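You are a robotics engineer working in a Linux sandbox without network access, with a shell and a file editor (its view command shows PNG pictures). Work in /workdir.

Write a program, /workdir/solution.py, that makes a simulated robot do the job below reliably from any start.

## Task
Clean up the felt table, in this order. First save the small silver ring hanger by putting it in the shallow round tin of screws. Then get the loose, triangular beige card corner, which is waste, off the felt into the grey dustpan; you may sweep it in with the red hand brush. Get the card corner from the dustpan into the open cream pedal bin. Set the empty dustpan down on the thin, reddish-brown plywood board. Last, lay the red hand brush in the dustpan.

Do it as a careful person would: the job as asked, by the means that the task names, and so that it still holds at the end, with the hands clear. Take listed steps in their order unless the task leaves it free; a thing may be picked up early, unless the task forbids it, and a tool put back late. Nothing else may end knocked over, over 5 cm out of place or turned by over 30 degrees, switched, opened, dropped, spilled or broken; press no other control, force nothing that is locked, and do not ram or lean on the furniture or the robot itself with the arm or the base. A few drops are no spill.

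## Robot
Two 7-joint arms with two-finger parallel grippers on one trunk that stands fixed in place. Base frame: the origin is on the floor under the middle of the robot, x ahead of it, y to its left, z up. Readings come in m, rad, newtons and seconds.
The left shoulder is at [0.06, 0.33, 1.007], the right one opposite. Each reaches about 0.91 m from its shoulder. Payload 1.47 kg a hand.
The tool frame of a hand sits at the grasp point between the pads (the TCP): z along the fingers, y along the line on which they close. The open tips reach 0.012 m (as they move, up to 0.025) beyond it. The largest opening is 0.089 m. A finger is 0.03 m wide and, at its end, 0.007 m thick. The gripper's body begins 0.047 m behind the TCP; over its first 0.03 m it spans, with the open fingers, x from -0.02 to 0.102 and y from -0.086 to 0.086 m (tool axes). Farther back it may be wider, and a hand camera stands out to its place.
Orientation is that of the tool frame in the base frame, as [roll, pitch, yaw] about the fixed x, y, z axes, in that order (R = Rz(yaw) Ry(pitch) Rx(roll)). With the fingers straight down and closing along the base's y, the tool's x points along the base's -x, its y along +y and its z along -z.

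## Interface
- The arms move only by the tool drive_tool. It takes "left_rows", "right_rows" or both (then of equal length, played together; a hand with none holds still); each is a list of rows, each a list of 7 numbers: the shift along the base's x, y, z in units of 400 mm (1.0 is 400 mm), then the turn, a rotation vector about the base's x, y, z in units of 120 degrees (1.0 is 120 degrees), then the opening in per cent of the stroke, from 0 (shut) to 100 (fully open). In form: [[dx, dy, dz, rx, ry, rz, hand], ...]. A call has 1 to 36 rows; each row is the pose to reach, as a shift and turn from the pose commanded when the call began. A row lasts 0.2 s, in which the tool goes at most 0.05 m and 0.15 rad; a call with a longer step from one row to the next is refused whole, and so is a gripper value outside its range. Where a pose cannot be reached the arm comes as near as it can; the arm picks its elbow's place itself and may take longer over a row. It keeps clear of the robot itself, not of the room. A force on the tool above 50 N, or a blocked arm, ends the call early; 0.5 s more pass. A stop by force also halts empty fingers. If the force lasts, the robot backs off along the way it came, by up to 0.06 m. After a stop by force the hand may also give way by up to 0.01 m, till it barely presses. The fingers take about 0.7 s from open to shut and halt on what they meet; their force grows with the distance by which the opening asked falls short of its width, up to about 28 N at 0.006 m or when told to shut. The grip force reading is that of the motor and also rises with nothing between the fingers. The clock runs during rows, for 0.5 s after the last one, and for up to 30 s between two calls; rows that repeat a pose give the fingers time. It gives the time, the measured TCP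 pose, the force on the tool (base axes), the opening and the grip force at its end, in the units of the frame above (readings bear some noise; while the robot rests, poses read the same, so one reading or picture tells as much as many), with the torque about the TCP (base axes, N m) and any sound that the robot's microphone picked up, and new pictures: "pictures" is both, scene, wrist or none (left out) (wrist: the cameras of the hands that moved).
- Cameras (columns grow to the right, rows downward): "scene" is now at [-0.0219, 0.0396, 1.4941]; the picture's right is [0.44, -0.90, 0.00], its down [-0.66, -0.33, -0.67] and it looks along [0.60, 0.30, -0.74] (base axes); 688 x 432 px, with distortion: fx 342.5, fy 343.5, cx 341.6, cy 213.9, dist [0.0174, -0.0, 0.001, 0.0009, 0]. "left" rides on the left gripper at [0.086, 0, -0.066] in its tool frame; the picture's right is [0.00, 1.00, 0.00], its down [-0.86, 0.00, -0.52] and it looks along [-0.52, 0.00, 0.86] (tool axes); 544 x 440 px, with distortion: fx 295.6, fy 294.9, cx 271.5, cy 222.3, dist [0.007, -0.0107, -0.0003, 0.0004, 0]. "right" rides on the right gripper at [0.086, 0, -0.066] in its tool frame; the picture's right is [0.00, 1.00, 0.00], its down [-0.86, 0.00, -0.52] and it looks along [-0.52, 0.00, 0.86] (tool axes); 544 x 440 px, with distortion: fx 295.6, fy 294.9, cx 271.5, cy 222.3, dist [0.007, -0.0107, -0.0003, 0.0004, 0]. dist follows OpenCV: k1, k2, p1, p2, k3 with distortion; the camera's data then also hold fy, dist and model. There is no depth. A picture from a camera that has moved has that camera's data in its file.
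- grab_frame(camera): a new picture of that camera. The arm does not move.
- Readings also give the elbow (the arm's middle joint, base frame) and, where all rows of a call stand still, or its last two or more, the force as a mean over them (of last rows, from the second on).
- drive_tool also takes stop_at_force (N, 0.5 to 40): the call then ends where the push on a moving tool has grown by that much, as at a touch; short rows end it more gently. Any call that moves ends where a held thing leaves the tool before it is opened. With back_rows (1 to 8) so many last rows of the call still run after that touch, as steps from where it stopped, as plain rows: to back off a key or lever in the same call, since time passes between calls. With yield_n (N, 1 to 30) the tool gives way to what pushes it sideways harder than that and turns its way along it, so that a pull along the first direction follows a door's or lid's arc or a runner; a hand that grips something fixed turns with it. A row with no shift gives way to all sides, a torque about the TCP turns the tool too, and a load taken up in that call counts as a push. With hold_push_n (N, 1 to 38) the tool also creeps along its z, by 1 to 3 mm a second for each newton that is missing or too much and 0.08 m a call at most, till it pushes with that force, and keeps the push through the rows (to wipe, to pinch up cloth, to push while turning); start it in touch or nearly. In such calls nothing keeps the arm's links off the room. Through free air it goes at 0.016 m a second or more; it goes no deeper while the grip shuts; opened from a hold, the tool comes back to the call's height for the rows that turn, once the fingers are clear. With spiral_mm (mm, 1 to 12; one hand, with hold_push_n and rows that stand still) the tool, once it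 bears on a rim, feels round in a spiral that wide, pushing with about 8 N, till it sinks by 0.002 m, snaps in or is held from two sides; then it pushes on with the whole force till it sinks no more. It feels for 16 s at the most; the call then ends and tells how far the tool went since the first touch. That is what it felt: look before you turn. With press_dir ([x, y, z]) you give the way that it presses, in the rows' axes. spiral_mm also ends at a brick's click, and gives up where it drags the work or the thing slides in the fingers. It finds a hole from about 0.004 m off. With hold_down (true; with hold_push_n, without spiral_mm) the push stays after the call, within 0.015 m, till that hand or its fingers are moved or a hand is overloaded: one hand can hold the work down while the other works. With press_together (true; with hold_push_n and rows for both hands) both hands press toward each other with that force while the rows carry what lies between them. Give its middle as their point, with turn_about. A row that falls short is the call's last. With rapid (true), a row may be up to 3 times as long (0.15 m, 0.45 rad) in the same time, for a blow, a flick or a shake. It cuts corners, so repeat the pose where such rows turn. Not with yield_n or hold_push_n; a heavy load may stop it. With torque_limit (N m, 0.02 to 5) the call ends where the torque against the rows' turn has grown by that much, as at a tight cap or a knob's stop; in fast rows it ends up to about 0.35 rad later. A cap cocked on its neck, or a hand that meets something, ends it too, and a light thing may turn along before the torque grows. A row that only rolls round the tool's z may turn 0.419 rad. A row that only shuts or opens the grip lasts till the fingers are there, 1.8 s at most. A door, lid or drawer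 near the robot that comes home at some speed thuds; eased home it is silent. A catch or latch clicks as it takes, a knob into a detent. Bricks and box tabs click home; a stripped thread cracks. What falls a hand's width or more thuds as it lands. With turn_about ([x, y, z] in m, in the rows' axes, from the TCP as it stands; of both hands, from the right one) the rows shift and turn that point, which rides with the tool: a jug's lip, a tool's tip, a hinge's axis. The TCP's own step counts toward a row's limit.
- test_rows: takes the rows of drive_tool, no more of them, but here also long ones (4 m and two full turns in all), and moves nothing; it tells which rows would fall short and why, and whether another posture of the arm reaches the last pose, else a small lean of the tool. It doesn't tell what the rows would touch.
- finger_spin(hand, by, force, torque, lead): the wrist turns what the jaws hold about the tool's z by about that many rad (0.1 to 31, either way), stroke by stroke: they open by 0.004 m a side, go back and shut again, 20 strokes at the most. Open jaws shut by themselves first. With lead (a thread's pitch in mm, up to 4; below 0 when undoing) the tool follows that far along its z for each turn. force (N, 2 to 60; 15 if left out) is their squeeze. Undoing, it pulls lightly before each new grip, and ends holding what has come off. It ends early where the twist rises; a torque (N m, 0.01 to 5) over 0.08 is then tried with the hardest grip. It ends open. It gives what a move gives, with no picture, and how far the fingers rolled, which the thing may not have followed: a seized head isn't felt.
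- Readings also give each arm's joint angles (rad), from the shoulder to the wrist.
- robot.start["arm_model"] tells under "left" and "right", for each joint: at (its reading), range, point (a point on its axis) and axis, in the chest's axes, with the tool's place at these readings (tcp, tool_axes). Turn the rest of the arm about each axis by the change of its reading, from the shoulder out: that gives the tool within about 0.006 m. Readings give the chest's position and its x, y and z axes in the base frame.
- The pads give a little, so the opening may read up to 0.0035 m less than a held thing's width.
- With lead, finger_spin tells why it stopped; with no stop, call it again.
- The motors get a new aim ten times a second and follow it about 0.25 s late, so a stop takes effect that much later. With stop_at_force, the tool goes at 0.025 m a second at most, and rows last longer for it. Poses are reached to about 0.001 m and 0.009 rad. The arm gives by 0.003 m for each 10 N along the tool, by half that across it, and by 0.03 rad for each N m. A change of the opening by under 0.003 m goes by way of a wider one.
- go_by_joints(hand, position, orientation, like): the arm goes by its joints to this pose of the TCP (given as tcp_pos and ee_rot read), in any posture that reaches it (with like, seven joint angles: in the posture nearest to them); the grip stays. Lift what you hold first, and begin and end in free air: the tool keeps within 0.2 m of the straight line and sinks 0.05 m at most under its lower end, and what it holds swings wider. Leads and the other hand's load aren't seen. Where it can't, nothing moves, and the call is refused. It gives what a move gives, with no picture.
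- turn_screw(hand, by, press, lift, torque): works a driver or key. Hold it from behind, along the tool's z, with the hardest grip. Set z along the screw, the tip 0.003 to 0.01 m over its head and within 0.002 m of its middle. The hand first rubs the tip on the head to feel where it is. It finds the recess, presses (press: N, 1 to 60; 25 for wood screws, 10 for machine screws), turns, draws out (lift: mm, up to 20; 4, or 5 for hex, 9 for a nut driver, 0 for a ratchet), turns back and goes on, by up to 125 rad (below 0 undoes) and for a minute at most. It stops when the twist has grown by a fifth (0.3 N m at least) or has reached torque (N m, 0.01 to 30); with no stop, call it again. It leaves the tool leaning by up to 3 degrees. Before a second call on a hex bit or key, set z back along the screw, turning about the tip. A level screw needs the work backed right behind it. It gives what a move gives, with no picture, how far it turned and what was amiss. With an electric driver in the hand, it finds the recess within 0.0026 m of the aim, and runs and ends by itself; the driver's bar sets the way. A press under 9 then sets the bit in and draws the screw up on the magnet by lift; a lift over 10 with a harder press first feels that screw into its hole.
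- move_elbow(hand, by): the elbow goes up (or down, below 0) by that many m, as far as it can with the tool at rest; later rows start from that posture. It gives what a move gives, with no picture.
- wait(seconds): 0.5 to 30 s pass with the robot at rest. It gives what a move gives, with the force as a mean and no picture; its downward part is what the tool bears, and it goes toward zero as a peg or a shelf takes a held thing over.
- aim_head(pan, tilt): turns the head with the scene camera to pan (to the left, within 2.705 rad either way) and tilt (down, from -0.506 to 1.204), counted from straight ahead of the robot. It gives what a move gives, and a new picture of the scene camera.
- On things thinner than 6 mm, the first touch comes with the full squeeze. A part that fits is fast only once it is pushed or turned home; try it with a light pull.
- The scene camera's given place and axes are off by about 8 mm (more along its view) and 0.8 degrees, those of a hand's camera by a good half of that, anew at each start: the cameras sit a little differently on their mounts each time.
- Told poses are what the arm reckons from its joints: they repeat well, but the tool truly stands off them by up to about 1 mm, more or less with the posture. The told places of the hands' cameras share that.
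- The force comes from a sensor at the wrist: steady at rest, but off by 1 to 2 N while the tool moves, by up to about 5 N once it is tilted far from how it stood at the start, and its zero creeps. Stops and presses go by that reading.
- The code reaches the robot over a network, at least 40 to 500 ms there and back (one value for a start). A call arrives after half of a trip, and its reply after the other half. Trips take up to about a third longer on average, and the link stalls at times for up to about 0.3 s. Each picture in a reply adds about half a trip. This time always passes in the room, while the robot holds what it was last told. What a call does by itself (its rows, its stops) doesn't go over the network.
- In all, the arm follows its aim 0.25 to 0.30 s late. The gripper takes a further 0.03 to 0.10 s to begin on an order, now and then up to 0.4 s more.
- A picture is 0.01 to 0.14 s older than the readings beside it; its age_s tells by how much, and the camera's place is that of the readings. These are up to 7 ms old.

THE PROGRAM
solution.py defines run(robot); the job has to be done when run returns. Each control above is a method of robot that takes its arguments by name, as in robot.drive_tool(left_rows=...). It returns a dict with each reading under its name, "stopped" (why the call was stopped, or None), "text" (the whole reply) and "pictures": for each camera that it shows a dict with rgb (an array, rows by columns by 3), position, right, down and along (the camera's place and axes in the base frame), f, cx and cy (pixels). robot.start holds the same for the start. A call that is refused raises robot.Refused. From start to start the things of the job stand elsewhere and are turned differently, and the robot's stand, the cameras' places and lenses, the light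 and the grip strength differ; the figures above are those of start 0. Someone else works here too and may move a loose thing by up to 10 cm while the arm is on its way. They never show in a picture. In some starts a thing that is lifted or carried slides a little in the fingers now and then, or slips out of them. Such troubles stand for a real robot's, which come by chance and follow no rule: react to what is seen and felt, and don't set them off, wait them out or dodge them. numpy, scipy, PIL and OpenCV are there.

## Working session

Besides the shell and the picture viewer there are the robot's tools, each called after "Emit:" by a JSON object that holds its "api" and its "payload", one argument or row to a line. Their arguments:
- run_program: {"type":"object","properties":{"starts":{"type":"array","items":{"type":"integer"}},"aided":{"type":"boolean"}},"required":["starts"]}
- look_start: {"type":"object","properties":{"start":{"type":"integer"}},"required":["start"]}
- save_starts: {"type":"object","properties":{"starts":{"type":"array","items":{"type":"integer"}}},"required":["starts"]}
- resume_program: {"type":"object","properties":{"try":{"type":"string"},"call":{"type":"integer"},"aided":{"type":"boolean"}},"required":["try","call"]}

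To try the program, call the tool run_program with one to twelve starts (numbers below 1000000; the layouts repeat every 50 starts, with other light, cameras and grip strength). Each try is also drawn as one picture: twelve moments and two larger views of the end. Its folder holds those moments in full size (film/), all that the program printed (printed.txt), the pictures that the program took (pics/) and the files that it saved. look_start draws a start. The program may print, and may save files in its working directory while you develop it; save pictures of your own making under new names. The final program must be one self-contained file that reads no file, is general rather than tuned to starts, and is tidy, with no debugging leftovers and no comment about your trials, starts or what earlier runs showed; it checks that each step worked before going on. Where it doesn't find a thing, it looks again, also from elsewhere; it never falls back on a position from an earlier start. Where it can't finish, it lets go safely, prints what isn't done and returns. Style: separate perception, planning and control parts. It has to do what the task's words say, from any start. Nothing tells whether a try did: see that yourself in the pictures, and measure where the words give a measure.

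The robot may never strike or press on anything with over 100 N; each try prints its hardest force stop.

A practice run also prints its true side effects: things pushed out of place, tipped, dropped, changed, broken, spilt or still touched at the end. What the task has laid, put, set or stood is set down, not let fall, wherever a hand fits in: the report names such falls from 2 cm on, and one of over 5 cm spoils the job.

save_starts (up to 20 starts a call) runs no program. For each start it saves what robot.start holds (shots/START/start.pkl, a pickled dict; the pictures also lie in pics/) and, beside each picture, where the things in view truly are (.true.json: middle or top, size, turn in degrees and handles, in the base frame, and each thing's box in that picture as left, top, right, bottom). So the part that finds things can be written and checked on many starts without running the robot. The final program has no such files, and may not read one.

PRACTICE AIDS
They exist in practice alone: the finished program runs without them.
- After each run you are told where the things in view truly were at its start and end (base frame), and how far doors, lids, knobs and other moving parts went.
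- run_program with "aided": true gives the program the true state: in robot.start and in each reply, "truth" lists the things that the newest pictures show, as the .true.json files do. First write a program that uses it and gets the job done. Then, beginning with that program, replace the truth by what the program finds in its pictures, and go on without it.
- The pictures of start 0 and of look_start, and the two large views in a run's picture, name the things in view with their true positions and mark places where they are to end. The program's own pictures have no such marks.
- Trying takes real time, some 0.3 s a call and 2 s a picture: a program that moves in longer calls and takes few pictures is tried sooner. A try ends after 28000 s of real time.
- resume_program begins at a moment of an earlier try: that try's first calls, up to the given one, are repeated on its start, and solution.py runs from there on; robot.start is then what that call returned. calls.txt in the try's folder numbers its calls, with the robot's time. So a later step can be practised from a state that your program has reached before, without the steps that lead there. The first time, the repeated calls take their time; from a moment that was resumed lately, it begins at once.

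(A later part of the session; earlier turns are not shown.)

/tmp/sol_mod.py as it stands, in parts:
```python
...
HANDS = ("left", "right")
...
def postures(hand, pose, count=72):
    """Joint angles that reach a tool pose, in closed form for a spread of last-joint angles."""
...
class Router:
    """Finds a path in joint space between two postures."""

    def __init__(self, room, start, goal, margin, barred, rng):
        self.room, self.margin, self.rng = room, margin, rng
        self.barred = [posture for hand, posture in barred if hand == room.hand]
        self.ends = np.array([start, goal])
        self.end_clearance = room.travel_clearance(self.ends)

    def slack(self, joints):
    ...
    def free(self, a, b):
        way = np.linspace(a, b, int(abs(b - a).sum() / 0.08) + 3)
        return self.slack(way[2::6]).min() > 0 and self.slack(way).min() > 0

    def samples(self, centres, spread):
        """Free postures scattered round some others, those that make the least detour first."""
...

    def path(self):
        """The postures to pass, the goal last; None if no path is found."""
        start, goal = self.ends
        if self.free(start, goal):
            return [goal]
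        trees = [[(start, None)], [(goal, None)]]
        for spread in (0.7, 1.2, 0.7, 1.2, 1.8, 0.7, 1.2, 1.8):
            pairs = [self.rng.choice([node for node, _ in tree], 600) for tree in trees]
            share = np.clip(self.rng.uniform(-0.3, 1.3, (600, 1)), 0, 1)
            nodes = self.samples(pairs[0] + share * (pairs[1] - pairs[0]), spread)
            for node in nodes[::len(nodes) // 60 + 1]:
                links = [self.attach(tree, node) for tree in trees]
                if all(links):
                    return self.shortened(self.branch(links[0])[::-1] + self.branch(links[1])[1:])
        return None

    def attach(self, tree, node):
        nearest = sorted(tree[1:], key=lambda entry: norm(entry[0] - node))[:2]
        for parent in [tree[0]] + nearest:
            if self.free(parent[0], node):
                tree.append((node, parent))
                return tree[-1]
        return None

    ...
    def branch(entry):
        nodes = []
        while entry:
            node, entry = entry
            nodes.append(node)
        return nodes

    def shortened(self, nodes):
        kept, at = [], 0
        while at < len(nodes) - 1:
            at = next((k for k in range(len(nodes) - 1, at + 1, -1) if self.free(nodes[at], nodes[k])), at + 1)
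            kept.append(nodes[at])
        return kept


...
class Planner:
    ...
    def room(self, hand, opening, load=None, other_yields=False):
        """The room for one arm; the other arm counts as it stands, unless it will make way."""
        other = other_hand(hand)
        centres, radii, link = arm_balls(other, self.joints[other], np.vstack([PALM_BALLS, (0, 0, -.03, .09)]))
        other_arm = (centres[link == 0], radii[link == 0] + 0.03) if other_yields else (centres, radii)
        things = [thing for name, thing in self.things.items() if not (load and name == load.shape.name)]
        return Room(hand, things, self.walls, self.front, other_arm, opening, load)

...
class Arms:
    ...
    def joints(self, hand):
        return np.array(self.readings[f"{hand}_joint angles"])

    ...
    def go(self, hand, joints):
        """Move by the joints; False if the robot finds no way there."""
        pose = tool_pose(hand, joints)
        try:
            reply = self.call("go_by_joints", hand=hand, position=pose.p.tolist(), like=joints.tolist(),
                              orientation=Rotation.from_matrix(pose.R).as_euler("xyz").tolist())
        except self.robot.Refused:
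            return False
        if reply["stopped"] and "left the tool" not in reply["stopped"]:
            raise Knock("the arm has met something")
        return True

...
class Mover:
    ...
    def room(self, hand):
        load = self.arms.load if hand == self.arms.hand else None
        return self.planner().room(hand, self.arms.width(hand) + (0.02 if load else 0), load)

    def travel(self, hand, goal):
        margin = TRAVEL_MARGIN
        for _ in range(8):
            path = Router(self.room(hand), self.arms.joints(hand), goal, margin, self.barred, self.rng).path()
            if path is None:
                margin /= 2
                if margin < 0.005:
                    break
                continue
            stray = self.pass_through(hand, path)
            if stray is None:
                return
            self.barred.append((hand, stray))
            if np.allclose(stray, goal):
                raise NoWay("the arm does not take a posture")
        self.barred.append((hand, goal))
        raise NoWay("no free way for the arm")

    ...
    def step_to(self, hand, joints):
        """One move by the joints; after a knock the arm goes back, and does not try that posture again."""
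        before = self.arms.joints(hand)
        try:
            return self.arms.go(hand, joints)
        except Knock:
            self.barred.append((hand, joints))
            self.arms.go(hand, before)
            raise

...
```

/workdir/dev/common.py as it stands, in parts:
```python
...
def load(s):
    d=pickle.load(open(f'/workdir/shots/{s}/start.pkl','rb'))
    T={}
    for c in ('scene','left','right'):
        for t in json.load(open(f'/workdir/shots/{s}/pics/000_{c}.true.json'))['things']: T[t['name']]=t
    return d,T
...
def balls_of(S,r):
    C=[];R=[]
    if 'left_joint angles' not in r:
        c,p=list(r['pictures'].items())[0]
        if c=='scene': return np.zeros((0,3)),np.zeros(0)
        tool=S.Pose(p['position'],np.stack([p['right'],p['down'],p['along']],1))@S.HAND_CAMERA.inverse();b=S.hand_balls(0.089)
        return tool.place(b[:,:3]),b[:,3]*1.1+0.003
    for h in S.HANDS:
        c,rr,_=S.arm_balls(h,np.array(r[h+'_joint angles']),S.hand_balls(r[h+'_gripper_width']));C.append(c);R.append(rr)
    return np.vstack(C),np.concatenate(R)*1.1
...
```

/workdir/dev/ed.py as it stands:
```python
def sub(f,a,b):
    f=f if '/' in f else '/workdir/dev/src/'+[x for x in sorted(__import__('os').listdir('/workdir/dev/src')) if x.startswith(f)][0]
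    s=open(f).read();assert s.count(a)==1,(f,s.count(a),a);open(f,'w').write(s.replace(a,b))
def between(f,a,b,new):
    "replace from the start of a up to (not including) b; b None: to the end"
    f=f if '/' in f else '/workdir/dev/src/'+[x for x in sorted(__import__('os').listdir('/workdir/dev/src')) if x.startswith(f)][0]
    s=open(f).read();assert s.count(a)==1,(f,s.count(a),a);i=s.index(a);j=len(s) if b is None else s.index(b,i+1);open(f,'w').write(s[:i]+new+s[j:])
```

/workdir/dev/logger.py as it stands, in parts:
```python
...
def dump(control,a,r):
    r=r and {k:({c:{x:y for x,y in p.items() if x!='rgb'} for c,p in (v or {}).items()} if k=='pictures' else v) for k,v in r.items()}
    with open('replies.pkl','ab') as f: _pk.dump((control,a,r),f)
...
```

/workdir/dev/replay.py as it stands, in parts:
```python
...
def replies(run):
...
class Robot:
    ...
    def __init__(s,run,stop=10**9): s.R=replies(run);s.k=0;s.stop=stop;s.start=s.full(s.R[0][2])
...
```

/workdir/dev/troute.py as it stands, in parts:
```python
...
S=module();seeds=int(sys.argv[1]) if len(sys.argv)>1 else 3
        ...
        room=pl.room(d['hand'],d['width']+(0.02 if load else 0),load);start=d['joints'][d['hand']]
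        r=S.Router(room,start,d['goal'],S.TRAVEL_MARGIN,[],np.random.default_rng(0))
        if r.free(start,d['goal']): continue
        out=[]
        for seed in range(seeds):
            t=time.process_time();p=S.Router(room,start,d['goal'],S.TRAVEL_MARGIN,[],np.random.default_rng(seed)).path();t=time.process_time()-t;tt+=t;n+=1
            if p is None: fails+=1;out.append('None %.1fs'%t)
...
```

```bash
cd /workdir/dev; python3 - <<'E'
from ed import *
between('50','    def path(self):','    def attach','''    def waypoints(self, trees):
        """Postures that may link two trees: some from between them, and those that the arm has been through."""
        for count, spread in enumerate((0.7, 1.2, 0.7, 1.2, 1.8, 0.7, 1.2, 1.8)):
            if count == 3:
                yield from self.trail[::-1]
            first, second = (self.rng.choice([node for node, _ in tree], 600) for tree in trees)
            # The shoulder's tilt need not keep step with the other joints.
            share = np.clip(self.rng.uniform(-0.3, 1.3, (600, 2)), 0, 1)[:, [0, count % 2, 0, 0, 0, 0, 0]]
            nodes = self.samples(first + share * (second - first), spread)
            yield from nodes[::len(nodes) // 60 + 1]

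    def path(self):
        """The postures to pass, the goal last; None if no path is found."""
        start, goal = self.ends
        if self.free(start, goal):
            return [goal]
        trees = [[(start, None)], [(goal, None)]]
        for node in self.waypoints(trees):
            links = [self.attach(tree, node) for tree in trees]
            if all(links):
                return self.shortened(self.branch(links[0])[::-1] + self.branch(links[1])[1:])
        return None

''')
sub('50','''    def __init__(self, room, start, goal, margin, barred, rng):
        self.room, self.margin, self.rng = room, margin, rng
''','''    def __init__(self, room, trail, goal, margin, barred, rng):
        self.room, self.trail, self.margin, self.rng = room, trail, margin, rng
''')
sub('50','self.ends = np.array([start, goal])','self.ends = np.array([trail[-1], goal])')
sub('50','"""Finds a path in joint space between two postures."""','"""Finds a path in joint space from the end of an arm\'s trail of postures to a goal."""')
sub('60','''            path = Router(self.room(hand), self.arms.joints(hand), goal, margin, self.barred, self.rng).path()
''','''            trail = self.trails[hand] + [self.arms.joints(hand)]
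            path = Router(self.room(hand), trail, goal, margin, self.barred, self.rng).path()
''')
sub('60','''        before = self.arms.joints(hand)
''','''        before = self.arms.joints(hand)
        self.trails[hand].append(before)
''')
sub('60','''np.random.default_rng(0)
''','''np.random.default_rng(0)
        self.trails = {hand: [] for hand in HANDS}
''')
sub('/workdir/dev/troute.py',"r=S.Router(room,start,","trail=list(d.get('trail',[]))+[start];r=S.Router(room,trail,")
sub('/workdir/dev/troute.py',"p=S.Router(room,start,","p=S.Router(room,trail,")
from replay import *
d=pickle.load(open('/tmp/r75.pkl','rb'));R=replies('029_start75')[:128]
e=dict(d,trail=[np.array(R[k-1][2].get('left_joint angles',R[0][2]['left_joint angles'])) for k in range(1,128) if R[k][0]=='go_by_joints' and R[k][1]['hand']=='left' and R[k-1][2] and 'left_joint angles' in R[k-1][2]])
pickle.dump([d,e],open('routes/zz75.pkl','wb'))
E
OMP_NUM_THREADS=1 timeout 560 python3 troute.py 3
```

```text
022_start20 1 l None [0.013 0.071] direct 1.9 ['3:4.4 1.9s', 'None 3.0s', '4:3.8 0.4s']
023_start25 1 l None [0.01  0.071] direct 2.0 ['None 3.1s', 'None 3.3s', 'None 3.1s']
023_start25 2 l None [0.01  0.071] direct 4.9 ['None 3.5s', 'None 4.1s', 'None 4.0s']
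023_start25 3 l None [0.01  0.071] direct 1.8 ['None 3.2s', 'None 3.3s', 'None 3.6s']
023_start25 4 l None [0.01  0.071] direct 5.1 ['None 4.3s', 'None 4.4s', 'None 4.4s']
zz75 0 l None [0.041 0.046] direct 3.4 ['None 3.3s', 'None 3.7s', 'None 3.3s']
zz75 1 l None [0.041 0.046] direct 3.4 ['None 3.9s', 'None 3.7s', 'None 4.0s']
problems 132 fails 19 mean length 2.28 mean time 0.83
```

```bash
cd /workdir; wc -l dev/src/*.py; cat dev/src/50_plan.py
```

```text
   136 dev/src/00_head.py
   150 dev/src/10_arm.py
   158 dev/src/20_things.py
   273 dev/src/30_view.py
   355 dev/src/35_fit.py
   202 dev/src/40_eyes.py
   427 dev/src/50_plan.py
    98 dev/src/55_goals.py
   308 dev/src/60_control.py
   249 dev/src/70_job.py
  2356 total

# ======================================================================================
# Planning: free space and paths
# ======================================================================================

LINK_MARGIN = 0.008
TRAVEL_MARGIN = 0.03
CLUTTER_HEIGHT = 0.045
GRAZE = 0.0025
AMPLE = 0.08


def pair_gaps(a, a_radii, b, b_radii):
    """The gaps between every ball of one set and every ball of another."""
    square = ((a * a).sum(-1)[..., :, None] + (b * b).sum(-1)[..., None, :]
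              - 2 * a @ np.swapaxes(b, -1, -2))
    return np.sqrt(np.maximum(square, 0)) - a_radii[:, None] - b_radii


def polyline(corners, step=0.03, turn_step=0.12):
    """Evenly spaced poses along a chain of poses, both ends included."""
    return corners[:1] + [pose for a, b in zip(corners, corners[1:])
                          for pose in line_of_poses(a, b, step, turn_step)]


class Room:
    """What one arm, with its opening and its load, has to keep clear of."""

    def __init__(self, hand, things, walls, front, other_arm, opening, load=None):
        self.hand, self.things, self.walls, self.front, self.load = hand, things, walls, front, load
        self.other_arm = other_arm
        self.hand_balls = self.tool_balls = hand_balls(opening)
        if load:
            skin = load.pose.place(load.shape.skin)
            self.tool_balls = np.vstack([self.hand_balls, np.column_stack([skin, np.zeros(len(skin))])])

    def distance(self, points, floor=TABLE):
        flat = points.reshape(-1, 3)
        off_mast = flat - HEAD
        off_mast[:, 2] = np.maximum(off_mast[:, 2], 0)
        least = np.minimum.reduce([flat[:, 2] - floor, norm(off_mast) - 0.05, norm(flat - HEAD) - 0.14]
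                                  + [wall.offset - flat @ wall.normal for wall in self.walls])
        for shape, pose in self.things:
            local = pose.local(flat)
            near = box_distance(local, shape.lows.min(0), shape.highs.max(0)) < 0.07 + AMPLE
            least[near] = np.minimum(least[near], shape.distance(local[near]))
        return least.reshape(points.shape[:-1])

    def tool_gaps(self, poses):
        """The free space round each ball of the hand and its load, at each of some tool poses."""
        centres = np.array([pose.place(self.tool_balls[:, :3]) for pose in poses])
        return self.distance(centres) - self.tool_balls[:, 3]

    def tool_fits(self, poses, taking, graze=GRAZE):
        """Whether the tool is free all along a line; a thing to be taken may touch what it lies by."""
        gaps = self.tool_gaps(poses)
        if taking:
            load = slice(len(self.hand_balls), None)
            gaps[:, load] -= np.clip(gaps[0, load].min(), -0.012, 0)
        return gaps.min() > -graze

    def hand_gap(self, pose):
        """The free space between the hand and the things round it."""
        return (self.distance(pose.place(self.hand_balls[:, :3]), 0) - self.hand_balls[:, 3]).min()

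    def arm_clearance(self, joints, floor=TABLE):
        """The free space round the arm's links, and between the tool and the robot."""
        centres, radii, link = arm_balls(self.hand, joints, self.tool_balls)
        gaps = pair_gaps(centres, radii, *self.other_arm).min(-1) - 0.05
        links = (link > 0) & (link < 6)
        gaps[..., links] = np.minimum(gaps[..., links], self.distance(centres[..., links, :], floor)
                                      - radii[links] - LINK_MARGIN)
        for near, far in ((link <= 1, link >= 4), ((link == 2) | (link == 3), link == 6)):
            own = pair_gaps(centres[..., far, :], radii[far], centres[..., near, :], radii[near])
            gaps[..., far] = np.minimum(gaps[..., far], own.min(-1) + 0.005)
        return np.minimum(gaps[..., link > 0].min(-1), AMPLE)

    def travel_clearance(self, joints):
        """The free space on a move by the joints, above any clutter.

        The elbow may not hang under both the arm and the tool. A load has to stay over the table,
        and the dustpan has to stay about level.
        """
        floor = TABLE + CLUTTER_HEIGHT
        tcp, axes = tool_pose(self.hand, joints)
        centres = tcp[..., None, :] + self.tool_balls[:, :3] @ np.swapaxes(axes, -1, -2)
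        clearance = np.minimum(self.arm_clearance(joints, floor),
                               (self.distance(centres, floor) - self.tool_balls[:, 3]).min(-1))
        clearance = np.minimum(clearance, elbow_height(self.hand, joints) - 0.015)
        if self.load:
            across, edge = self.front
            clearance = np.minimum(clearance, (tcp @ across - edge + 0.06) / 4)
        if self.load and self.load.shape is PAN:
            clearance = np.minimum(clearance, 0.5 * ((axes @ self.load.pose.R)[..., 2, 2] - 0.75))
        return clearance

    def along(self, joints, poses):
        """The arm's clearance along a line of poses from each of some postures, and where each ends.

        The clearance is below zero for a posture in which the line cannot be followed.
        """
        track, miss = follow(self.hand, joints, poses)
        followed = (miss < 0.002) & (joint_room(track).min(1) > 0.1)
        return np.where(followed, self.arm_clearance(track).min(1), -1.0), track[:, -1]


class Router:
    """Finds a path in joint space from the end of an arm's trail of postures to a goal."""

    def __init__(self, room, trail, goal, margin, barred, rng):
        self.room, self.trail, self.margin, self.rng = room, trail, margin, rng
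        self.barred = [posture for hand, posture in barred if hand == room.hand]
        self.ends = np.array([trail[-1], goal])
        self.end_clearance = room.travel_clearance(self.ends)

    def slack(self, joints):
        """Clearance beyond what is needed; less is needed close to a cramped end of the path."""
        from_ends = abs(joints[:, None] - self.ends).max(-1)
        need = (self.end_clearance - 0.004 + 0.03 * from_ends).min(1)
        slack = self.room.travel_clearance(joints) - np.minimum(need, self.margin)
        for posture in self.barred:
            slack[abs(joints - posture).max(1) < np.minimum(0.4, from_ends.min(1))] = -1
        return slack

    def free(self, a, b):
        way = np.linspace(a, b, int(abs(b - a).sum() / 0.08) + 3)
        return self.slack(way[2::6]).min() > 0 and self.slack(way).min() > 0

    def samples(self, centres, spread):
        """Free postures scattered round some others, those that make the least detour first."""
        hand, count = self.room.hand, len(centres)
        scale = spread * self.rng.random((count, 1)) * [1.0, 0.8, 1.0, 0.8, 0.7, 0.7, 0.4]
        joints = centres + self.rng.normal(size=(count, 7)) * scale
        tcp, axes = tool_pose(hand, joints)
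        joints = joints[(joint_room(joints) > 0.3) & (joints[:, 3] > 0.65) & (tcp[:, 0] > 0.05) & (axes[:, 2, 2] < 0)]
        joints = joints[self.slack(joints) > 0.005]
        tcp, end_tcps = tool_pose(hand, joints).p, tool_pose(hand, self.ends).p
        return joints[np.argsort((norm(joints[:, None] - self.ends) + 4 * norm(tcp[:, None] - end_tcps)).sum(1))]

    def waypoints(self, trees):
        """Postures that may link two trees: some from between them, and those that the arm has been through."""
        for count, spread in enumerate((0.7, 1.2, 0.7, 1.2, 1.8, 0.7, 1.2, 1.8)):
            if count == 3:
                yield from self.trail[::-1]
            first, second = (self.rng.choice([node for node, _ in tree], 600) for tree in trees)
            # The shoulder's tilt need not keep step with the other joints.
            share = np.clip(self.rng.uniform(-0.3, 1.3, (600, 2)), 0, 1)[:, [0, count % 2, 0, 0, 0, 0, 0]]
            nodes = self.samples(first + share * (second - first), spread)
            yield from nodes[::len(nodes) // 60 + 1]

    def path(self):
        """The postures to pass, the goal last; None if no path is found."""
        start, goal = self.ends
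        if self.free(start, goal):
            return [goal]
        trees = [[(start, None)], [(goal, None)]]
        for node in self.waypoints(trees):
            links = [self.attach(tree, node) for tree in trees]
            if all(links):
                return self.shortened(self.branch(links[0])[::-1] + self.branch(links[1])[1:])
        return None

    def attach(self, tree, node):
        nearest = sorted(tree[1:], key=lambda entry: norm(entry[0] - node))[:2]
        for parent in [tree[0]] + nearest:
            if self.free(parent[0], node):
                tree.append((node, parent))
                return tree[-1]
        return None

    @staticmethod
    def branch(entry):
        nodes = []
        while entry:
            node, entry = entry
            nodes.append(node)
        return nodes

    def shortened(self, nodes):
        kept, at = [], 0
        while at < len(nodes) - 1:
            at = next((k for k in range(len(nodes) - 1, at + 1, -1) if self.free(nodes[at], nodes[k])), at + 1)
            kept.append(nodes[at])
        return kept


# ======================================================================================
# Planning: taking and setting down
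# ======================================================================================

# The tool's pose in the thing's frame, and how the thing then sits in the hand.
Grasp = namedtuple("Grasp", "pose load width opening cost")
# A line into a tool pose, with the postures in which it can be entered and what each costs.
Access = namedtuple("Access", "line entries costs")
Goal = namedtuple("Goal", "pose cost")
# One end of a transfer: the line and the posture chosen for it.
Visit = namedtuple("Visit", "line entry")
Transfer = namedtuple("Transfer", "hand shape grasp pick goal cost")

FINGER_ROOM = 0.026
TURNING_ROLL = np.pi / 4
LIFT = 0.115
HOVER = 0.04
# Places for an idle hand: the angle toward its own side, the distance from the shoulder, and the height.
DRAWN_IN = list(product((1.0, 0.5, 0.0), (0.2, 0.28), (1.25, 1.38)))
SWUNG_ACROSS = [(-0.8, 0.5, 1.1)]


def load_of(shape, tool, point, roll):
    """How a thing sits in the shut fingers: jaws that are rolled far turn it onto its next side."""
    if abs(roll) > TURNING_ROLL:
        snap = rot_x(np.sign(roll) * np.pi / 2 - roll)
        tool = shape.upright.inverse() @ Pose(point - snap @ point, snap) @ tool
        shape = min(STANCES[shape.name], key=lambda stance: (stance.upright @ tool).R[2, 2])
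        tool = shape.upright @ tool
    return Load(shape, tool.inverse())


@lru_cache(maxsize=None)
def grasps_of(shape):
    """The ways to take a thing, the surest first."""
    found = []
    lean_cost = 0.6 if shape.radius > 0.06 else 4 if shape.radius > 0.03 else 30
    for point, width, cost, rolls in shape.grips:
        for lean, roll, flip in product(np.radians(shape.leans), np.radians(rolls), (0, np.pi)):
            turning = abs(roll) > TURNING_ROLL
            opening = np.clip(width + min(width, FINGER_ROOM) + 0.02 * abs(roll) * (not turning), 0.03, FULL_OPENING)
            balls, tips = hand_balls(opening), box(-.015, .015, -opening / 2, opening / 2, 0, tip_reach(width))
            axes = rot_x(roll) @ rot_z(flip) @ FINGERS_DOWN @ rot_y(lean)
            lowest = shape.floor - (tips @ axes[2]).min()
            for short in (0.0, 0.007, 0.014) if turning else (0.006,):
                tcp = point - np.clip((point[2] - lowest) / axes[2, 2], short, 0.02) * axes[:, 2]
                if shape is HANGER:
                    tcp = tcp + 0.008 * np.sign(np.round(axes[2, 0], 3)) * axes[:, 0]
                pose = Pose(np.append(tcp[:2], max(tcp[2], lowest)), axes)
                if (shape.distance(pose.place(balls[:, :3])) - balls[:, 3]).min() > -0.002:
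                    risk = 1.9 + 6000 * short ** 2 if turning else 0.4 + 1.5 * abs(roll) if roll else 0
                    found.append(Grasp(pose, load_of(shape, pose, point, roll), width, opening,
                                       cost + lean_cost * lean ** 2 + risk))
    return sorted(found, key=lambda grasp: grasp.cost)


def hover_line(line, loaded):
    """The poses from the outer end of a line to just short of its inner end.

    A load goes straight down; an empty hand moves square to the line on which its jaws shut.
    """
    jaws = line[-1].R[:, 1]
    if loaded or abs(jaws[2]) < 0.1:
        return line[:-1] + [line[-1].raised(HOVER)]
    hover = line[-1].shifted((HOVER + 0.01) * unit(UP - jaws[2] * jaws))
    return [line[0], hover.raised(0.03), hover]


def spread_out(joints, count):
    """The first postures of a list that differ clearly from each other."""
    kept = []
    for posture in joints:
        if len(kept) < count and all(abs(posture - other).max() > 0.25 for other in kept):
            kept.append(posture)
    return np.array(kept)


def cramp_cost(clearance):
    return 1.5 * np.clip(1 - clearance / 0.045, 0, 1) ** 2


def travel_cost(start, end):
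    return 0.08 * (abs(end - start) * [1, 1, 1, 1, 1, 1, 0.4]).sum(-1)


def other_hand(hand):
    return HANDS[hand == "left"]


class Planner:
    """Chooses hands, grasps and postures for a given state of the table and the arms.

    It shuns the tool poses at which something has gone wrong, and the postures that an arm would not take.
    """

    def __init__(self, things, walls, front, joints, shunned=(), barred=()):
        self.things, self.walls, self.front, self.joints = things, walls, front, joints
        self.shunned, self.barred = shunned, barred

    def posture_cost(self, hand, joints):
        """Dislikes joints near their stops, and an elbow that is low or behind the shoulder."""
        elbow = link_frames(hand, joints)[2][0] - SHOULDER[hand]
        return (2.0 * np.maximum(0.5 - joint_room(joints), 0) + 1.0 * np.maximum(0.15 - elbow[..., 2], 0)
                + 2.0 * np.maximum(-elbow[..., 0], 0)
                + sum(2.0 * (abs(joints - posture).max(-1) < 0.4) for side, posture in self.barred if side == hand))

    def room(self, hand, opening, load=None, other_yields=False):
        """The room for one arm; the other arm counts as it stands, unless it will make way."""
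        other = other_hand(hand)
        centres, radii, link = arm_balls(other, self.joints[other], np.vstack([PALM_BALLS, (0, 0, -.03, .09)]))
        other_arm = (centres[link == 0], radii[link == 0] + 0.03) if other_yields else (centres, radii)
        things = [thing for name, thing in self.things.items() if not (load and name == load.shape.name)]
        return Room(hand, things, self.walls, self.front, other_arm, opening, load)

    def ways_out(self, hand, pose):
        """Lines on which the tool may leave a pose, with what each costs."""
        inward = unit((SHOULDER[hand] - pose.p) * [1, 1, 0])
        off_bin = unit((pose.p - self.things["bin"].pose.p) * [1, 1, 0])
        round_bin = np.cross(UP, inward) * np.sign(np.cross(UP, inward) @ off_bin)
        yield [pose, pose.raised(LIFT)], 0.0
        for side in (0.06 * inward, 0.07 * round_bin, 0.05 * inward + 0.12 * round_bin):
            yield [pose, pose.raised(0.045), pose.raised(LIFT).shifted(side)], 0.1 + norm(side)

    def access(self, room, pose, taking=False):
        """The best line to a tool pose; None if the pose is out of reach."""
        hand = room.hand
        if norm(pose.p - SHOULDER[hand]) > 0.906:
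            return None
        joints = postures(hand, pose)
        if not len(joints) or not room.tool_fits([pose], taking):
            return None
        joints = joints[::len(joints) // 90 + 1]
        clear = room.arm_clearance(joints)
        rank = np.argsort(self.posture_cost(hand, joints) + cramp_cost(clear))
        joints = spread_out(joints[rank[clear[rank] > 0]], 10)
        failures = sum(side == hand and norm(bad.p - pose.p) < 0.02 and norm(bad.turn_to(pose)) < 0.2
                       for side, bad in self.shunned)
        best, risk = None, 0.6 * failures + 60 * max(0, 0.006 - room.hand_gap(pose))
        for corners, cost in self.ways_out(hand, pose) if len(joints) else ():
            if not room.tool_fits(polyline(corners, 0.015), taking):
                continue
            clear, entries = room.along(joints, polyline(corners, 0.04))
            at_entry = room.travel_clearance(entries)
            ok = (clear > 0) & (joint_room(entries) > 0.22) & (at_entry > 0.003)
            costs = cost + risk + self.posture_cost(hand, entries) + cramp_cost(clear) + cramp_cost(at_entry)
            if ok.any() and (best is None or costs[ok].min() < best.costs.min()):
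                best = Access(corners[::-1], entries[ok], costs[ok])
            if ok.any() and np.minimum(clear, at_entry)[ok].max() > 0.03:
                break
        return best

    def best_goal(self, room, goals, starts, start_costs, limit=np.inf):
        """The cheapest goal for the room's load: cost, goal, the start posture's index, visit."""
        best, reached = None, 0
        for goal in goals:
            if goal.cost + start_costs.min() + 0.2 > limit or reached >= 20:
                break
            way = self.access(room, goal.pose @ room.load.pose.inverse())
            if way:
                reached += 1
                total = start_costs[:, None] + way.costs + goal.cost + travel_cost(starts[:, None], way.entries)
                i, j = np.unravel_index(total.argmin(), total.shape)
                if total[i, j] < limit:
                    limit, best = total[i, j], (total[i, j], goal, i, Visit(way.line, way.entries[j]))
        return best

    def transfer(self, thing, goals_for, limit=np.inf):
        """The best way for one hand to take a thing to one of the goals for its shape; None if there is none."""
        best, goals_for = None, lru_cache(maxsize=None)(goals_for)
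        for grasp, hand in product(grasps_of(thing.shape), HANDS):
            if grasp.cost + 0.4 > limit:
                break
            goals = goals_for(grasp.load.shape)
            if not goals or grasp.cost + goals[0].cost + 0.4 > limit:
                continue
            room = self.room(hand, grasp.opening, grasp.load, True)
            way = self.access(room, thing.pose @ grasp.pose, taking=True)
            if way:
                costs = grasp.cost + way.costs + 0.5 * travel_cost(self.joints[hand], way.entries)
                found = self.best_goal(room, goals, way.entries, costs, limit)
                if found:
                    limit, goal, i, _ = found
                    best = Transfer(hand, thing.shape, grasp, Visit(way.line, way.entries[i]), goal, limit)
        return best

    def relay(self, thing, goals_for, spots_for, limit):
        """A transfer to one of some spots from which a second one reaches the goals."""
        tried, spots_for = [], lru_cache(maxsize=None)(spots_for)

        def untried(shape):
            return [spot for spot in spots_for(shape) if all(
                norm(spot.pose.p - pose.p) > 0.07 or abs(wrap(spot.pose.yaw - pose.yaw)) > 0.7 for pose in tried)]

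        for _ in range(8):
            first = self.transfer(thing, untried, limit - 1.5)
            if not first:
                return None
            moved = Thing(first.grasp.load.shape, first.goal.pose)
            later = Planner({**self.things, thing.shape.name: moved}, self.walls, self.front, self.joints)
            if later.transfer(moved, goals_for, min(limit - first.cost, 5.5)):
                return first
            tried.append(moved.pose)
        return None

    def vantage(self, point, distance, hands, load=None):
        """A hand, the first if it will do, and a posture in which its camera looks down on a point."""
        best = (np.inf, None)
        for rank, hand in enumerate(hands):
            room = self.room(hand, FULL_OPENING, load, True)
            joints, costs = [np.zeros((0, 7))], [np.zeros(0)]
            for farther, tilt, toward in product((1.0, 1.35), (0.1, 0.4, 0.75), turns(8)):
                axes = rot_z(toward) @ rot_y(tilt)
                sight = point + np.linspace(0.12, farther * distance, 12)[:, None] * axes[:, 2]
                for spin in turns(6) if room.distance(sight).min() > 0.02 else ():
                    camera = Pose(sight[-1], axes @ rot_z(spin) @ rot_x(np.pi - 0.12))
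                    joints.append(postures(hand, camera @ HAND_CAMERA.inverse(), 10))
                    costs.append(np.full(len(joints[-1]), 0.6 * rank + 1.5 * tilt ** 2 + 2 * (farther - 1)))
            joints = np.concatenate(joints)
            costs = np.concatenate(costs) + self.posture_cost(hand, joints) + travel_cost(self.joints[hand], joints)
            for batch in np.array_split(np.argsort(costs), 20) if len(costs) > 20 else ():
                if costs[batch[0]] > best[0]:
                    break
                clear = room.travel_clearance(joints[batch])
                total = np.where(clear > 0.015, costs[batch] + 2 * cramp_cost(clear), np.inf)
                if total.min() < best[0]:
                    best = (total.min(), (hand, joints[batch[total.argmin()]]))
        return best[1]

    def rest(self, hand, places):
        """A posture with the fingers down at one of some places round an arm's shoulder."""
        room, side = self.room(hand, FULL_OPENING), 1 if hand == "left" else -1
        best = (np.inf, None)
        for angle, radius, height in places:
            place = SHOULDER[hand] * [1, 1, 0] + radius * heading(side * angle) + height * UP
            for yaw in side * angle + turns(4):
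                joints = postures(hand, Pose(place, rot_z(yaw) @ FINGERS_DOWN), 16)
                if len(joints):
                    costs = (self.posture_cost(hand, joints) + travel_cost(self.joints[hand], joints) - 0.6 * angle
                             + 3 * cramp_cost(room.travel_clearance(joints) - 0.02))
                    best = min(best, (costs.min(), joints[costs.argmin()]), key=lambda entry: entry[0])
        return best[1]
```

```bash
cd /workdir; cat dev/src/00_head.py dev/src/10_arm.py; cat dev/troute.py
```

```text
"""Clean up the felt table.

The hanger goes into the screw tin, the card corner into the dustpan and from there into the
pedal bin, the dustpan onto the plywood board, and the brush into the dustpan.

Parts: geometry, models of the robot and the things, perception, planning, control, the job.
All lengths are in metres and all angles in radians, in the robot's base frame.
"""
from collections import namedtuple
from contextlib import suppress
from functools import cached_property, lru_cache, partial
from itertools import islice, product

import cv2
import numpy as np
from scipy.optimize import least_squares
from scipy.spatial.transform import Rotation

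TABLE = 0.80
UP = np.array([0.0, 0.0, 1.0])
HANDS = ("left", "right")


class Trouble(Exception):
    """A step that cannot be done as planned."""


# ======================================================================================
# Geometry
# ======================================================================================

def turn(angle, i, j):
    """Rotation matrices that turn axis i toward axis j."""
    angle = np.asarray(angle, float)
    out = np.zeros(angle.shape + (3, 3))
    out[..., i, i] = out[..., j, j] = np.cos(angle)
    out[..., j, i] = np.sin(angle)
    out[..., i, j] = -out[..., j, i]
    out[..., 3 - i - j, 3 - i - j] = 1.0
    return out


def rot_x(angle):
    return turn(angle, 1, 2)


def rot_y(angle):
    return turn(angle, 2, 0)


def rot_z(angle):
    return turn(angle, 0, 1)


def wrap(angle):
    return (angle + np.pi) % (2 * np.pi) - np.pi


def norm(v):
    return np.linalg.norm(v, axis=-1)


def unit(v):
    v = np.asarray(v, float)
    return v / norm(v)[..., None]


def heading(angle):
    return np.array([np.cos(angle), np.sin(angle), 0.0])


def bearing(v):
    return np.arctan2(v[1], v[0])


class Pose(namedtuple("Pose", "p R")):
    """A place and an orientation; a @ b chains two of them."""

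    @staticmethod
    def flat(x, y, yaw, z=TABLE):
        return Pose(np.array([x, y, z], float), rot_z(yaw))

    def __matmul__(self, other):
        return Pose(self.p + self.R @ other.p, self.R @ other.R)

    def inverse(self):
        return Pose(-self.p @ self.R, self.R.T)

    def place(self, points):
        return np.asarray(points, float) @ self.R.T + self.p

    def local(self, points):
        return (np.asarray(points, float) - self.p) @ self.R

    def shifted(self, by):
        return Pose(self.p + by, self.R)

    def raised(self, by):
        return self.shifted(by * UP)

    def turn_to(self, other):
        return Rotation.from_matrix(other.R @ self.R.T).as_rotvec()

    def toward(self, other, share):
        spin = Rotation.from_rotvec(self.turn_to(other) * share).as_matrix()
        return Pose(self.p + (other.p - self.p) * share, spin @ self.R)

    @property
    def yaw(self):
        return bearing(self.R[:, 0])


def line_of_poses(start, end, step, turn_step):
    """Evenly spaced poses after start, up to and including end."""
    count = int(max(norm(end.p - start.p) / step, norm(start.turn_to(end)) / turn_step)) + 1
    return [start.toward(end, k / count) for k in range(1, count + 1)]


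def box(x0, x1, y0, y1, z0, z1):
    return np.array([(x, y, z) for x in (x0, x1) for y in (y0, y1) for z in (z0, z1)])


def turns(count):
    return np.linspace(0, 2 * np.pi, count, endpoint=False)


def ring(radius, z, count=28):
    a = turns(count)
    return np.stack([radius * np.cos(a), radius * np.sin(a), np.full(count, z)], 1)


def box_distance(points, low, high):
    """Signed distance of points from an axis-aligned box."""
    d = np.maximum(low - points, points - high)
    return norm(np.maximum(d, 0)) + np.minimum(d.max(-1), 0)


# ======================================================================================
# Model of the robot
# ======================================================================================

SHOULDER = {"left": np.array([0.06, 0.33, 1.007]), "right": np.array([0.06, -0.33, 1.007])}
JOINT_SIGN = {"left": np.array([-1.0, 1, -1, 1, -1, 1, -1]), "right": np.ones(7)}
JOINT_LOW = np.array([-3.054, -2.024, -3.054, -0.052, -3.054, -1.658, -3.054])
JOINT_HIGH = np.array([3.054, 2.059, 3.054, 3.159, 3.054, 3.106, 3.054])
UPPER_ARM = np.array([0.0525, 0.0, 0.293])
FOREARM = np.array([-0.0775, 0.0, 0.3425])
WRIST_TO_TCP = np.array([-0.076, 0.0, 0.2468])
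TOOL_FLIP = np.diag([-1.0, -1.0, 1.0])
FINGERS_DOWN = np.diag([-1.0, 1.0, -1.0])
FULL_OPENING = 0.089
HAND_CAMERA = Pose(np.array([0.086, 0.0, -0.066]),
                   np.array([[0.0, -0.856, -0.517], [1.0, 0.0, 0.0], [0.0, -0.517, 0.856]]))
HEAD = np.array([-0.10, 0.0, 1.55])

# Balls (x, y, z, radius) that enclose each link of the left arm; the right arm is its mirror.
LINK_BALLS = [np.array(balls) for balls in (
    [(0, 0, -.2, .066), (0, 0, -.13, .064), (0, 0, -.06, .066), (0, 0, 0, .064)],
    [(0, -.083, 0, .058), (0, -.088, .055, .052), (0, -.083, .11, .056), (0, -.04, .11, .053),
     (0, 0, .11, .054), (0, 0, .16, .052)],
    [(-.0525, 0, -.09, .051), (-.048, 0, -.045, .053), (-.025, -.01, -.01, .06),
     (0, -.02, 0, .053), (0, .025, 0, .05)],
    [(0, .073, 0, .051), (-.038, .076, .048, .047), (-.0775, .068, .095, .051),
     (-.0775, .03, .1, .05), (-.0775, 0, .1, .048), (-.0775, 0, .145, .048)],
    [(0, 0, -.16, .047), (0, .012, -.12, .044), (0, .045, -.085, .04), (0, .056, -.045, .039),
     (0, .053, 0, .047)],
    [(0, .01, 0, .046), (0, -.02, 0, .045), (-.04, -.005, .005, .049), (-.08, 0, 0, .048),
     (-.076, 0, .045, .045), (-.076, 0, .085, .043)],
)]
PALM_BALLS = np.array([
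    (0, 0, -.155, .043), (0, .012, -.122, .044), (0, -.012, -.122, .044), (0, .022, -.092, .037),
    (0, -.022, -.092, .037), (0, .028, -.068, .029), (0, -.028, -.068, .029), (0, 0, -.068, .029),
    (-.038, 0, -.1, .028), (.094, 0, -.076, .026), (.07, 0, -.098, .015), (.05, 0, -.112, .015)])


def tip_reach(opening):
    """How far the fingertips stand beyond the TCP."""
    return np.interp(opening, [0, .022, .044, .067, .089], [.025, .0255, .0238, .0195, .0123])


def hand_balls(opening):
    """Balls that enclose the gripper and its camera, in the tool frame."""
    tip, half = tip_reach(opening), opening / 2
    finger = [(x, half + .004, tip - back, .007)
              for x in (-.009, 0, .009) for back in (.007, .019, .031)]
    finger += [(0, half + .011, tip - .042, .016), (0, .044 + .3 * opening, tip - .076, .017),
               (0, .028 + .4 * opening, tip - .06, .016)]
    finger = np.array(finger)
    return np.vstack([PALM_BALLS, finger, finger * [1, -1, 1, 1]])


def link_frames(hand, joints):
    """Origins and axes of the six links and of the tool, for any batch of joint angles."""
    q = np.asarray(joints) * JOINT_SIGN[hand]
    axes = [rot_z(q[..., 0])]
    for k in range(1, 7):
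        axes.append(axes[-1] @ (rot_y if k % 2 else rot_z)(q[..., k]))
    axes[6] = axes[6] @ TOOL_FLIP
    shoulder = np.broadcast_to(SHOULDER[hand], q.shape[:-1] + (3,))
    elbow = shoulder + axes[2] @ UPPER_ARM
    wrist = elbow + axes[3] @ FOREARM
    tcp = wrist + axes[5] @ WRIST_TO_TCP
    return list(zip((shoulder, shoulder, elbow, elbow, wrist, wrist, tcp), axes))


def tool_pose(hand, joints):
    return Pose(*link_frames(hand, joints)[6])


def arm_balls(hand, joints, tool_balls):
    """Centres and radii of the balls round an arm, and the link that each belongs to."""
    mirror = [1, 1 if hand == "left" else -1, 1, 1]
    groups = [balls * mirror for balls in LINK_BALLS] + [tool_balls]
    centres = [origin[..., None, :] + balls[:, :3] @ np.swapaxes(axes, -1, -2)
               for (origin, axes), balls in zip(link_frames(hand, joints), groups)]
    link = np.repeat(np.arange(7), [len(balls) for balls in groups])
    return np.concatenate(centres, -2), np.vstack(groups)[:, 3], link


def elbow_height(hand, joints):
    """How far the elbow stands over the line from shoulder to wrist, or over the TCP if that is more."""
    shoulder, elbow, wrist, tcp = (origin for origin, _ in link_frames(hand, joints)[::2])
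    along = unit(wrist - shoulder)
    upward = unit(UP - along[..., 2:] * along + 1e-9)
    return np.maximum(((elbow - shoulder) * upward).sum(-1), (elbow - tcp)[..., 2])


def joint_room(joints):
    """The least distance of any joint from its stops."""
    return np.minimum(joints - JOINT_LOW, JOINT_HIGH - joints).min(-1)


def postures(hand, pose, count=72):
    """Joint angles that reach a tool pose, in closed form for a spread of last-joint angles."""
    q7 = np.linspace(-2.85, 2.85, count)
    axes6 = pose.R @ TOOL_FLIP @ rot_z(-q7)
    reach = pose.p - axes6 @ WRIST_TO_TCP - SHOULDER[hand]
    upper, fore = norm(UPPER_ARM), norm(FOREARM)
    cosine = (norm(reach) ** 2 - upper ** 2 - fore ** 2) / (2 * upper * fore)
    straight = np.arctan2(UPPER_ARM[0], UPPER_ARM[2]) - np.arctan2(FOREARM[0], FOREARM[2])
    q4 = straight + np.arccos(np.clip(cosine, -1, 1))
    in4 = rot_y(-q4) @ UPPER_ARM + FOREARM
    in6 = np.einsum("nji,nj->ni", axes6, reach)
    ratio = in4[:, 2] / np.hypot(in6[:, 0], in6[:, 2])
    ok = (abs(cosine) < 1) & (abs(ratio) < 1)
    q7, q4, axes6, in4, in6, ratio = (a[ok] for a in (q7, q4, axes6, in4, in6, ratio))
    found = []
    for wrist_side in (1, -1):
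        q6 = wrap(wrist_side * np.arccos(ratio) - np.arctan2(in6[:, 0], in6[:, 2]))
        in5 = np.einsum("nij,nj->ni", rot_y(q6), in6)
        q5 = wrap(np.arctan2(in4[:, 1], in4[:, 0]) - np.arctan2(in5[:, 1], in5[:, 0]))
        axes3 = axes6 @ rot_y(-q6) @ rot_z(-q5) @ rot_y(-q4)
        for side in (1, -1):
            q1 = np.arctan2(side * axes3[:, 1, 2], side * axes3[:, 0, 2])
            q2 = side * np.arccos(np.clip(axes3[:, 2, 2], -1, 1))
            q3 = np.arctan2(side * axes3[:, 2, 1], -side * axes3[:, 2, 0])
            found.append(np.stack([q1, q2, q3, q4, q5, q6, q7], 1))
    found = np.concatenate(found) * JOINT_SIGN[hand]
    return found[joint_room(found) > 0.2]


def follow(hand, joints, poses):
    """The joint angles along a line of poses when the joints move as little as they can.

    Takes a batch of start postures. Returns the angles at each pose and the worst miss.
    """
    q = np.array(joints, float)
    track, miss = [], np.zeros(len(q))
    for pose in poses:
        for sweep in range(4):
            frames = link_frames(hand, q)
            tcp, axes = frames[6]
            spin = 0.5 * np.cross(axes, pose.R, axis=-2).sum(-1)
            error = np.concatenate([pose.p - tcp, 0.3 * spin], -1)
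            if sweep == 3 or norm(error).max() < 3e-4:
                break
            axis = np.stack([R[..., 1 if k % 2 else 2] for k, (_, R) in enumerate(frames)], 1)
            axis = axis * JOINT_SIGN[hand][:, None]
            lever = tcp[:, None] - np.stack([origin for origin, _ in frames], 1)
            jac = np.concatenate([np.cross(axis, lever), 0.3 * axis], -1)
            gram = np.swapaxes(jac, 1, 2) @ jac + 3e-5 * np.eye(6)
            q = q + np.clip((jac @ np.linalg.solve(gram, error[..., None]))[..., 0], -0.4, 0.4)
        track.append(q)
        miss = np.maximum(miss, norm(error))
    return np.stack(track, 1), miss

"router benchmark: troute.py [seeds]"
import sys,time;sys.path.insert(0,'/workdir/dev')
from common import *
S=module();seeds=int(sys.argv[1]) if len(sys.argv)>1 else 3
tot=0;fails=0;n=0;cost=0;tt=0
for f in sorted(glob.glob('/workdir/dev/routes/*.pkl')):
    for k,d in enumerate(pickle.load(open(f,'rb'))):
        things={n_:S.Thing(S.STANCES[n_][i],S.Pose(p,R)) for n_,(i,p,R) in d['things'].items()}
        load=d['load'] and S.Load(S.STANCES[d['load'][0]][d['load'][1]],S.Pose(*d['load'][2:]))
        pl=S.Planner(things,[S.Wall(*w) for w in d['walls']],d['front'],d['joints'])
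        room=pl.room(d['hand'],d['width']+(0.02 if load else 0),load);start=d['joints'][d['hand']]
        trail=list(d.get('trail',[]))+[start];r=S.Router(room,trail,d['goal'],S.TRAVEL_MARGIN,[],np.random.default_rng(0))
        if r.free(start,d['goal']): continue
        out=[]
        for seed in range(seeds):
            t=time.process_time();p=S.Router(room,trail,d['goal'],S.TRAVEL_MARGIN,[],np.random.default_rng(seed)).path();t=time.process_time()-t;tt+=t;n+=1
            if p is None: fails+=1;out.append('None %.1fs'%t)
            else:
                L=sum(abs(b-a).max() for a,b in zip([start]+p,p));cost+=L;out.append('%d:%.1f %.1fs'%(len(p),L,t))
        if any('None' in o for o in out) or len(sys.argv)>2: print(os.path.basename(f)[:-4],k,d['hand'][0],d['load'] and d['load'][0],r.end_clearance.round(3),'direct %.1f'%abs(start-d['goal']).max(),out,flush=True)
print('problems',n,'fails',fails,'mean length %.2f'%(cost/(n-fails)),'mean time %.2f'%(tt/n))
```

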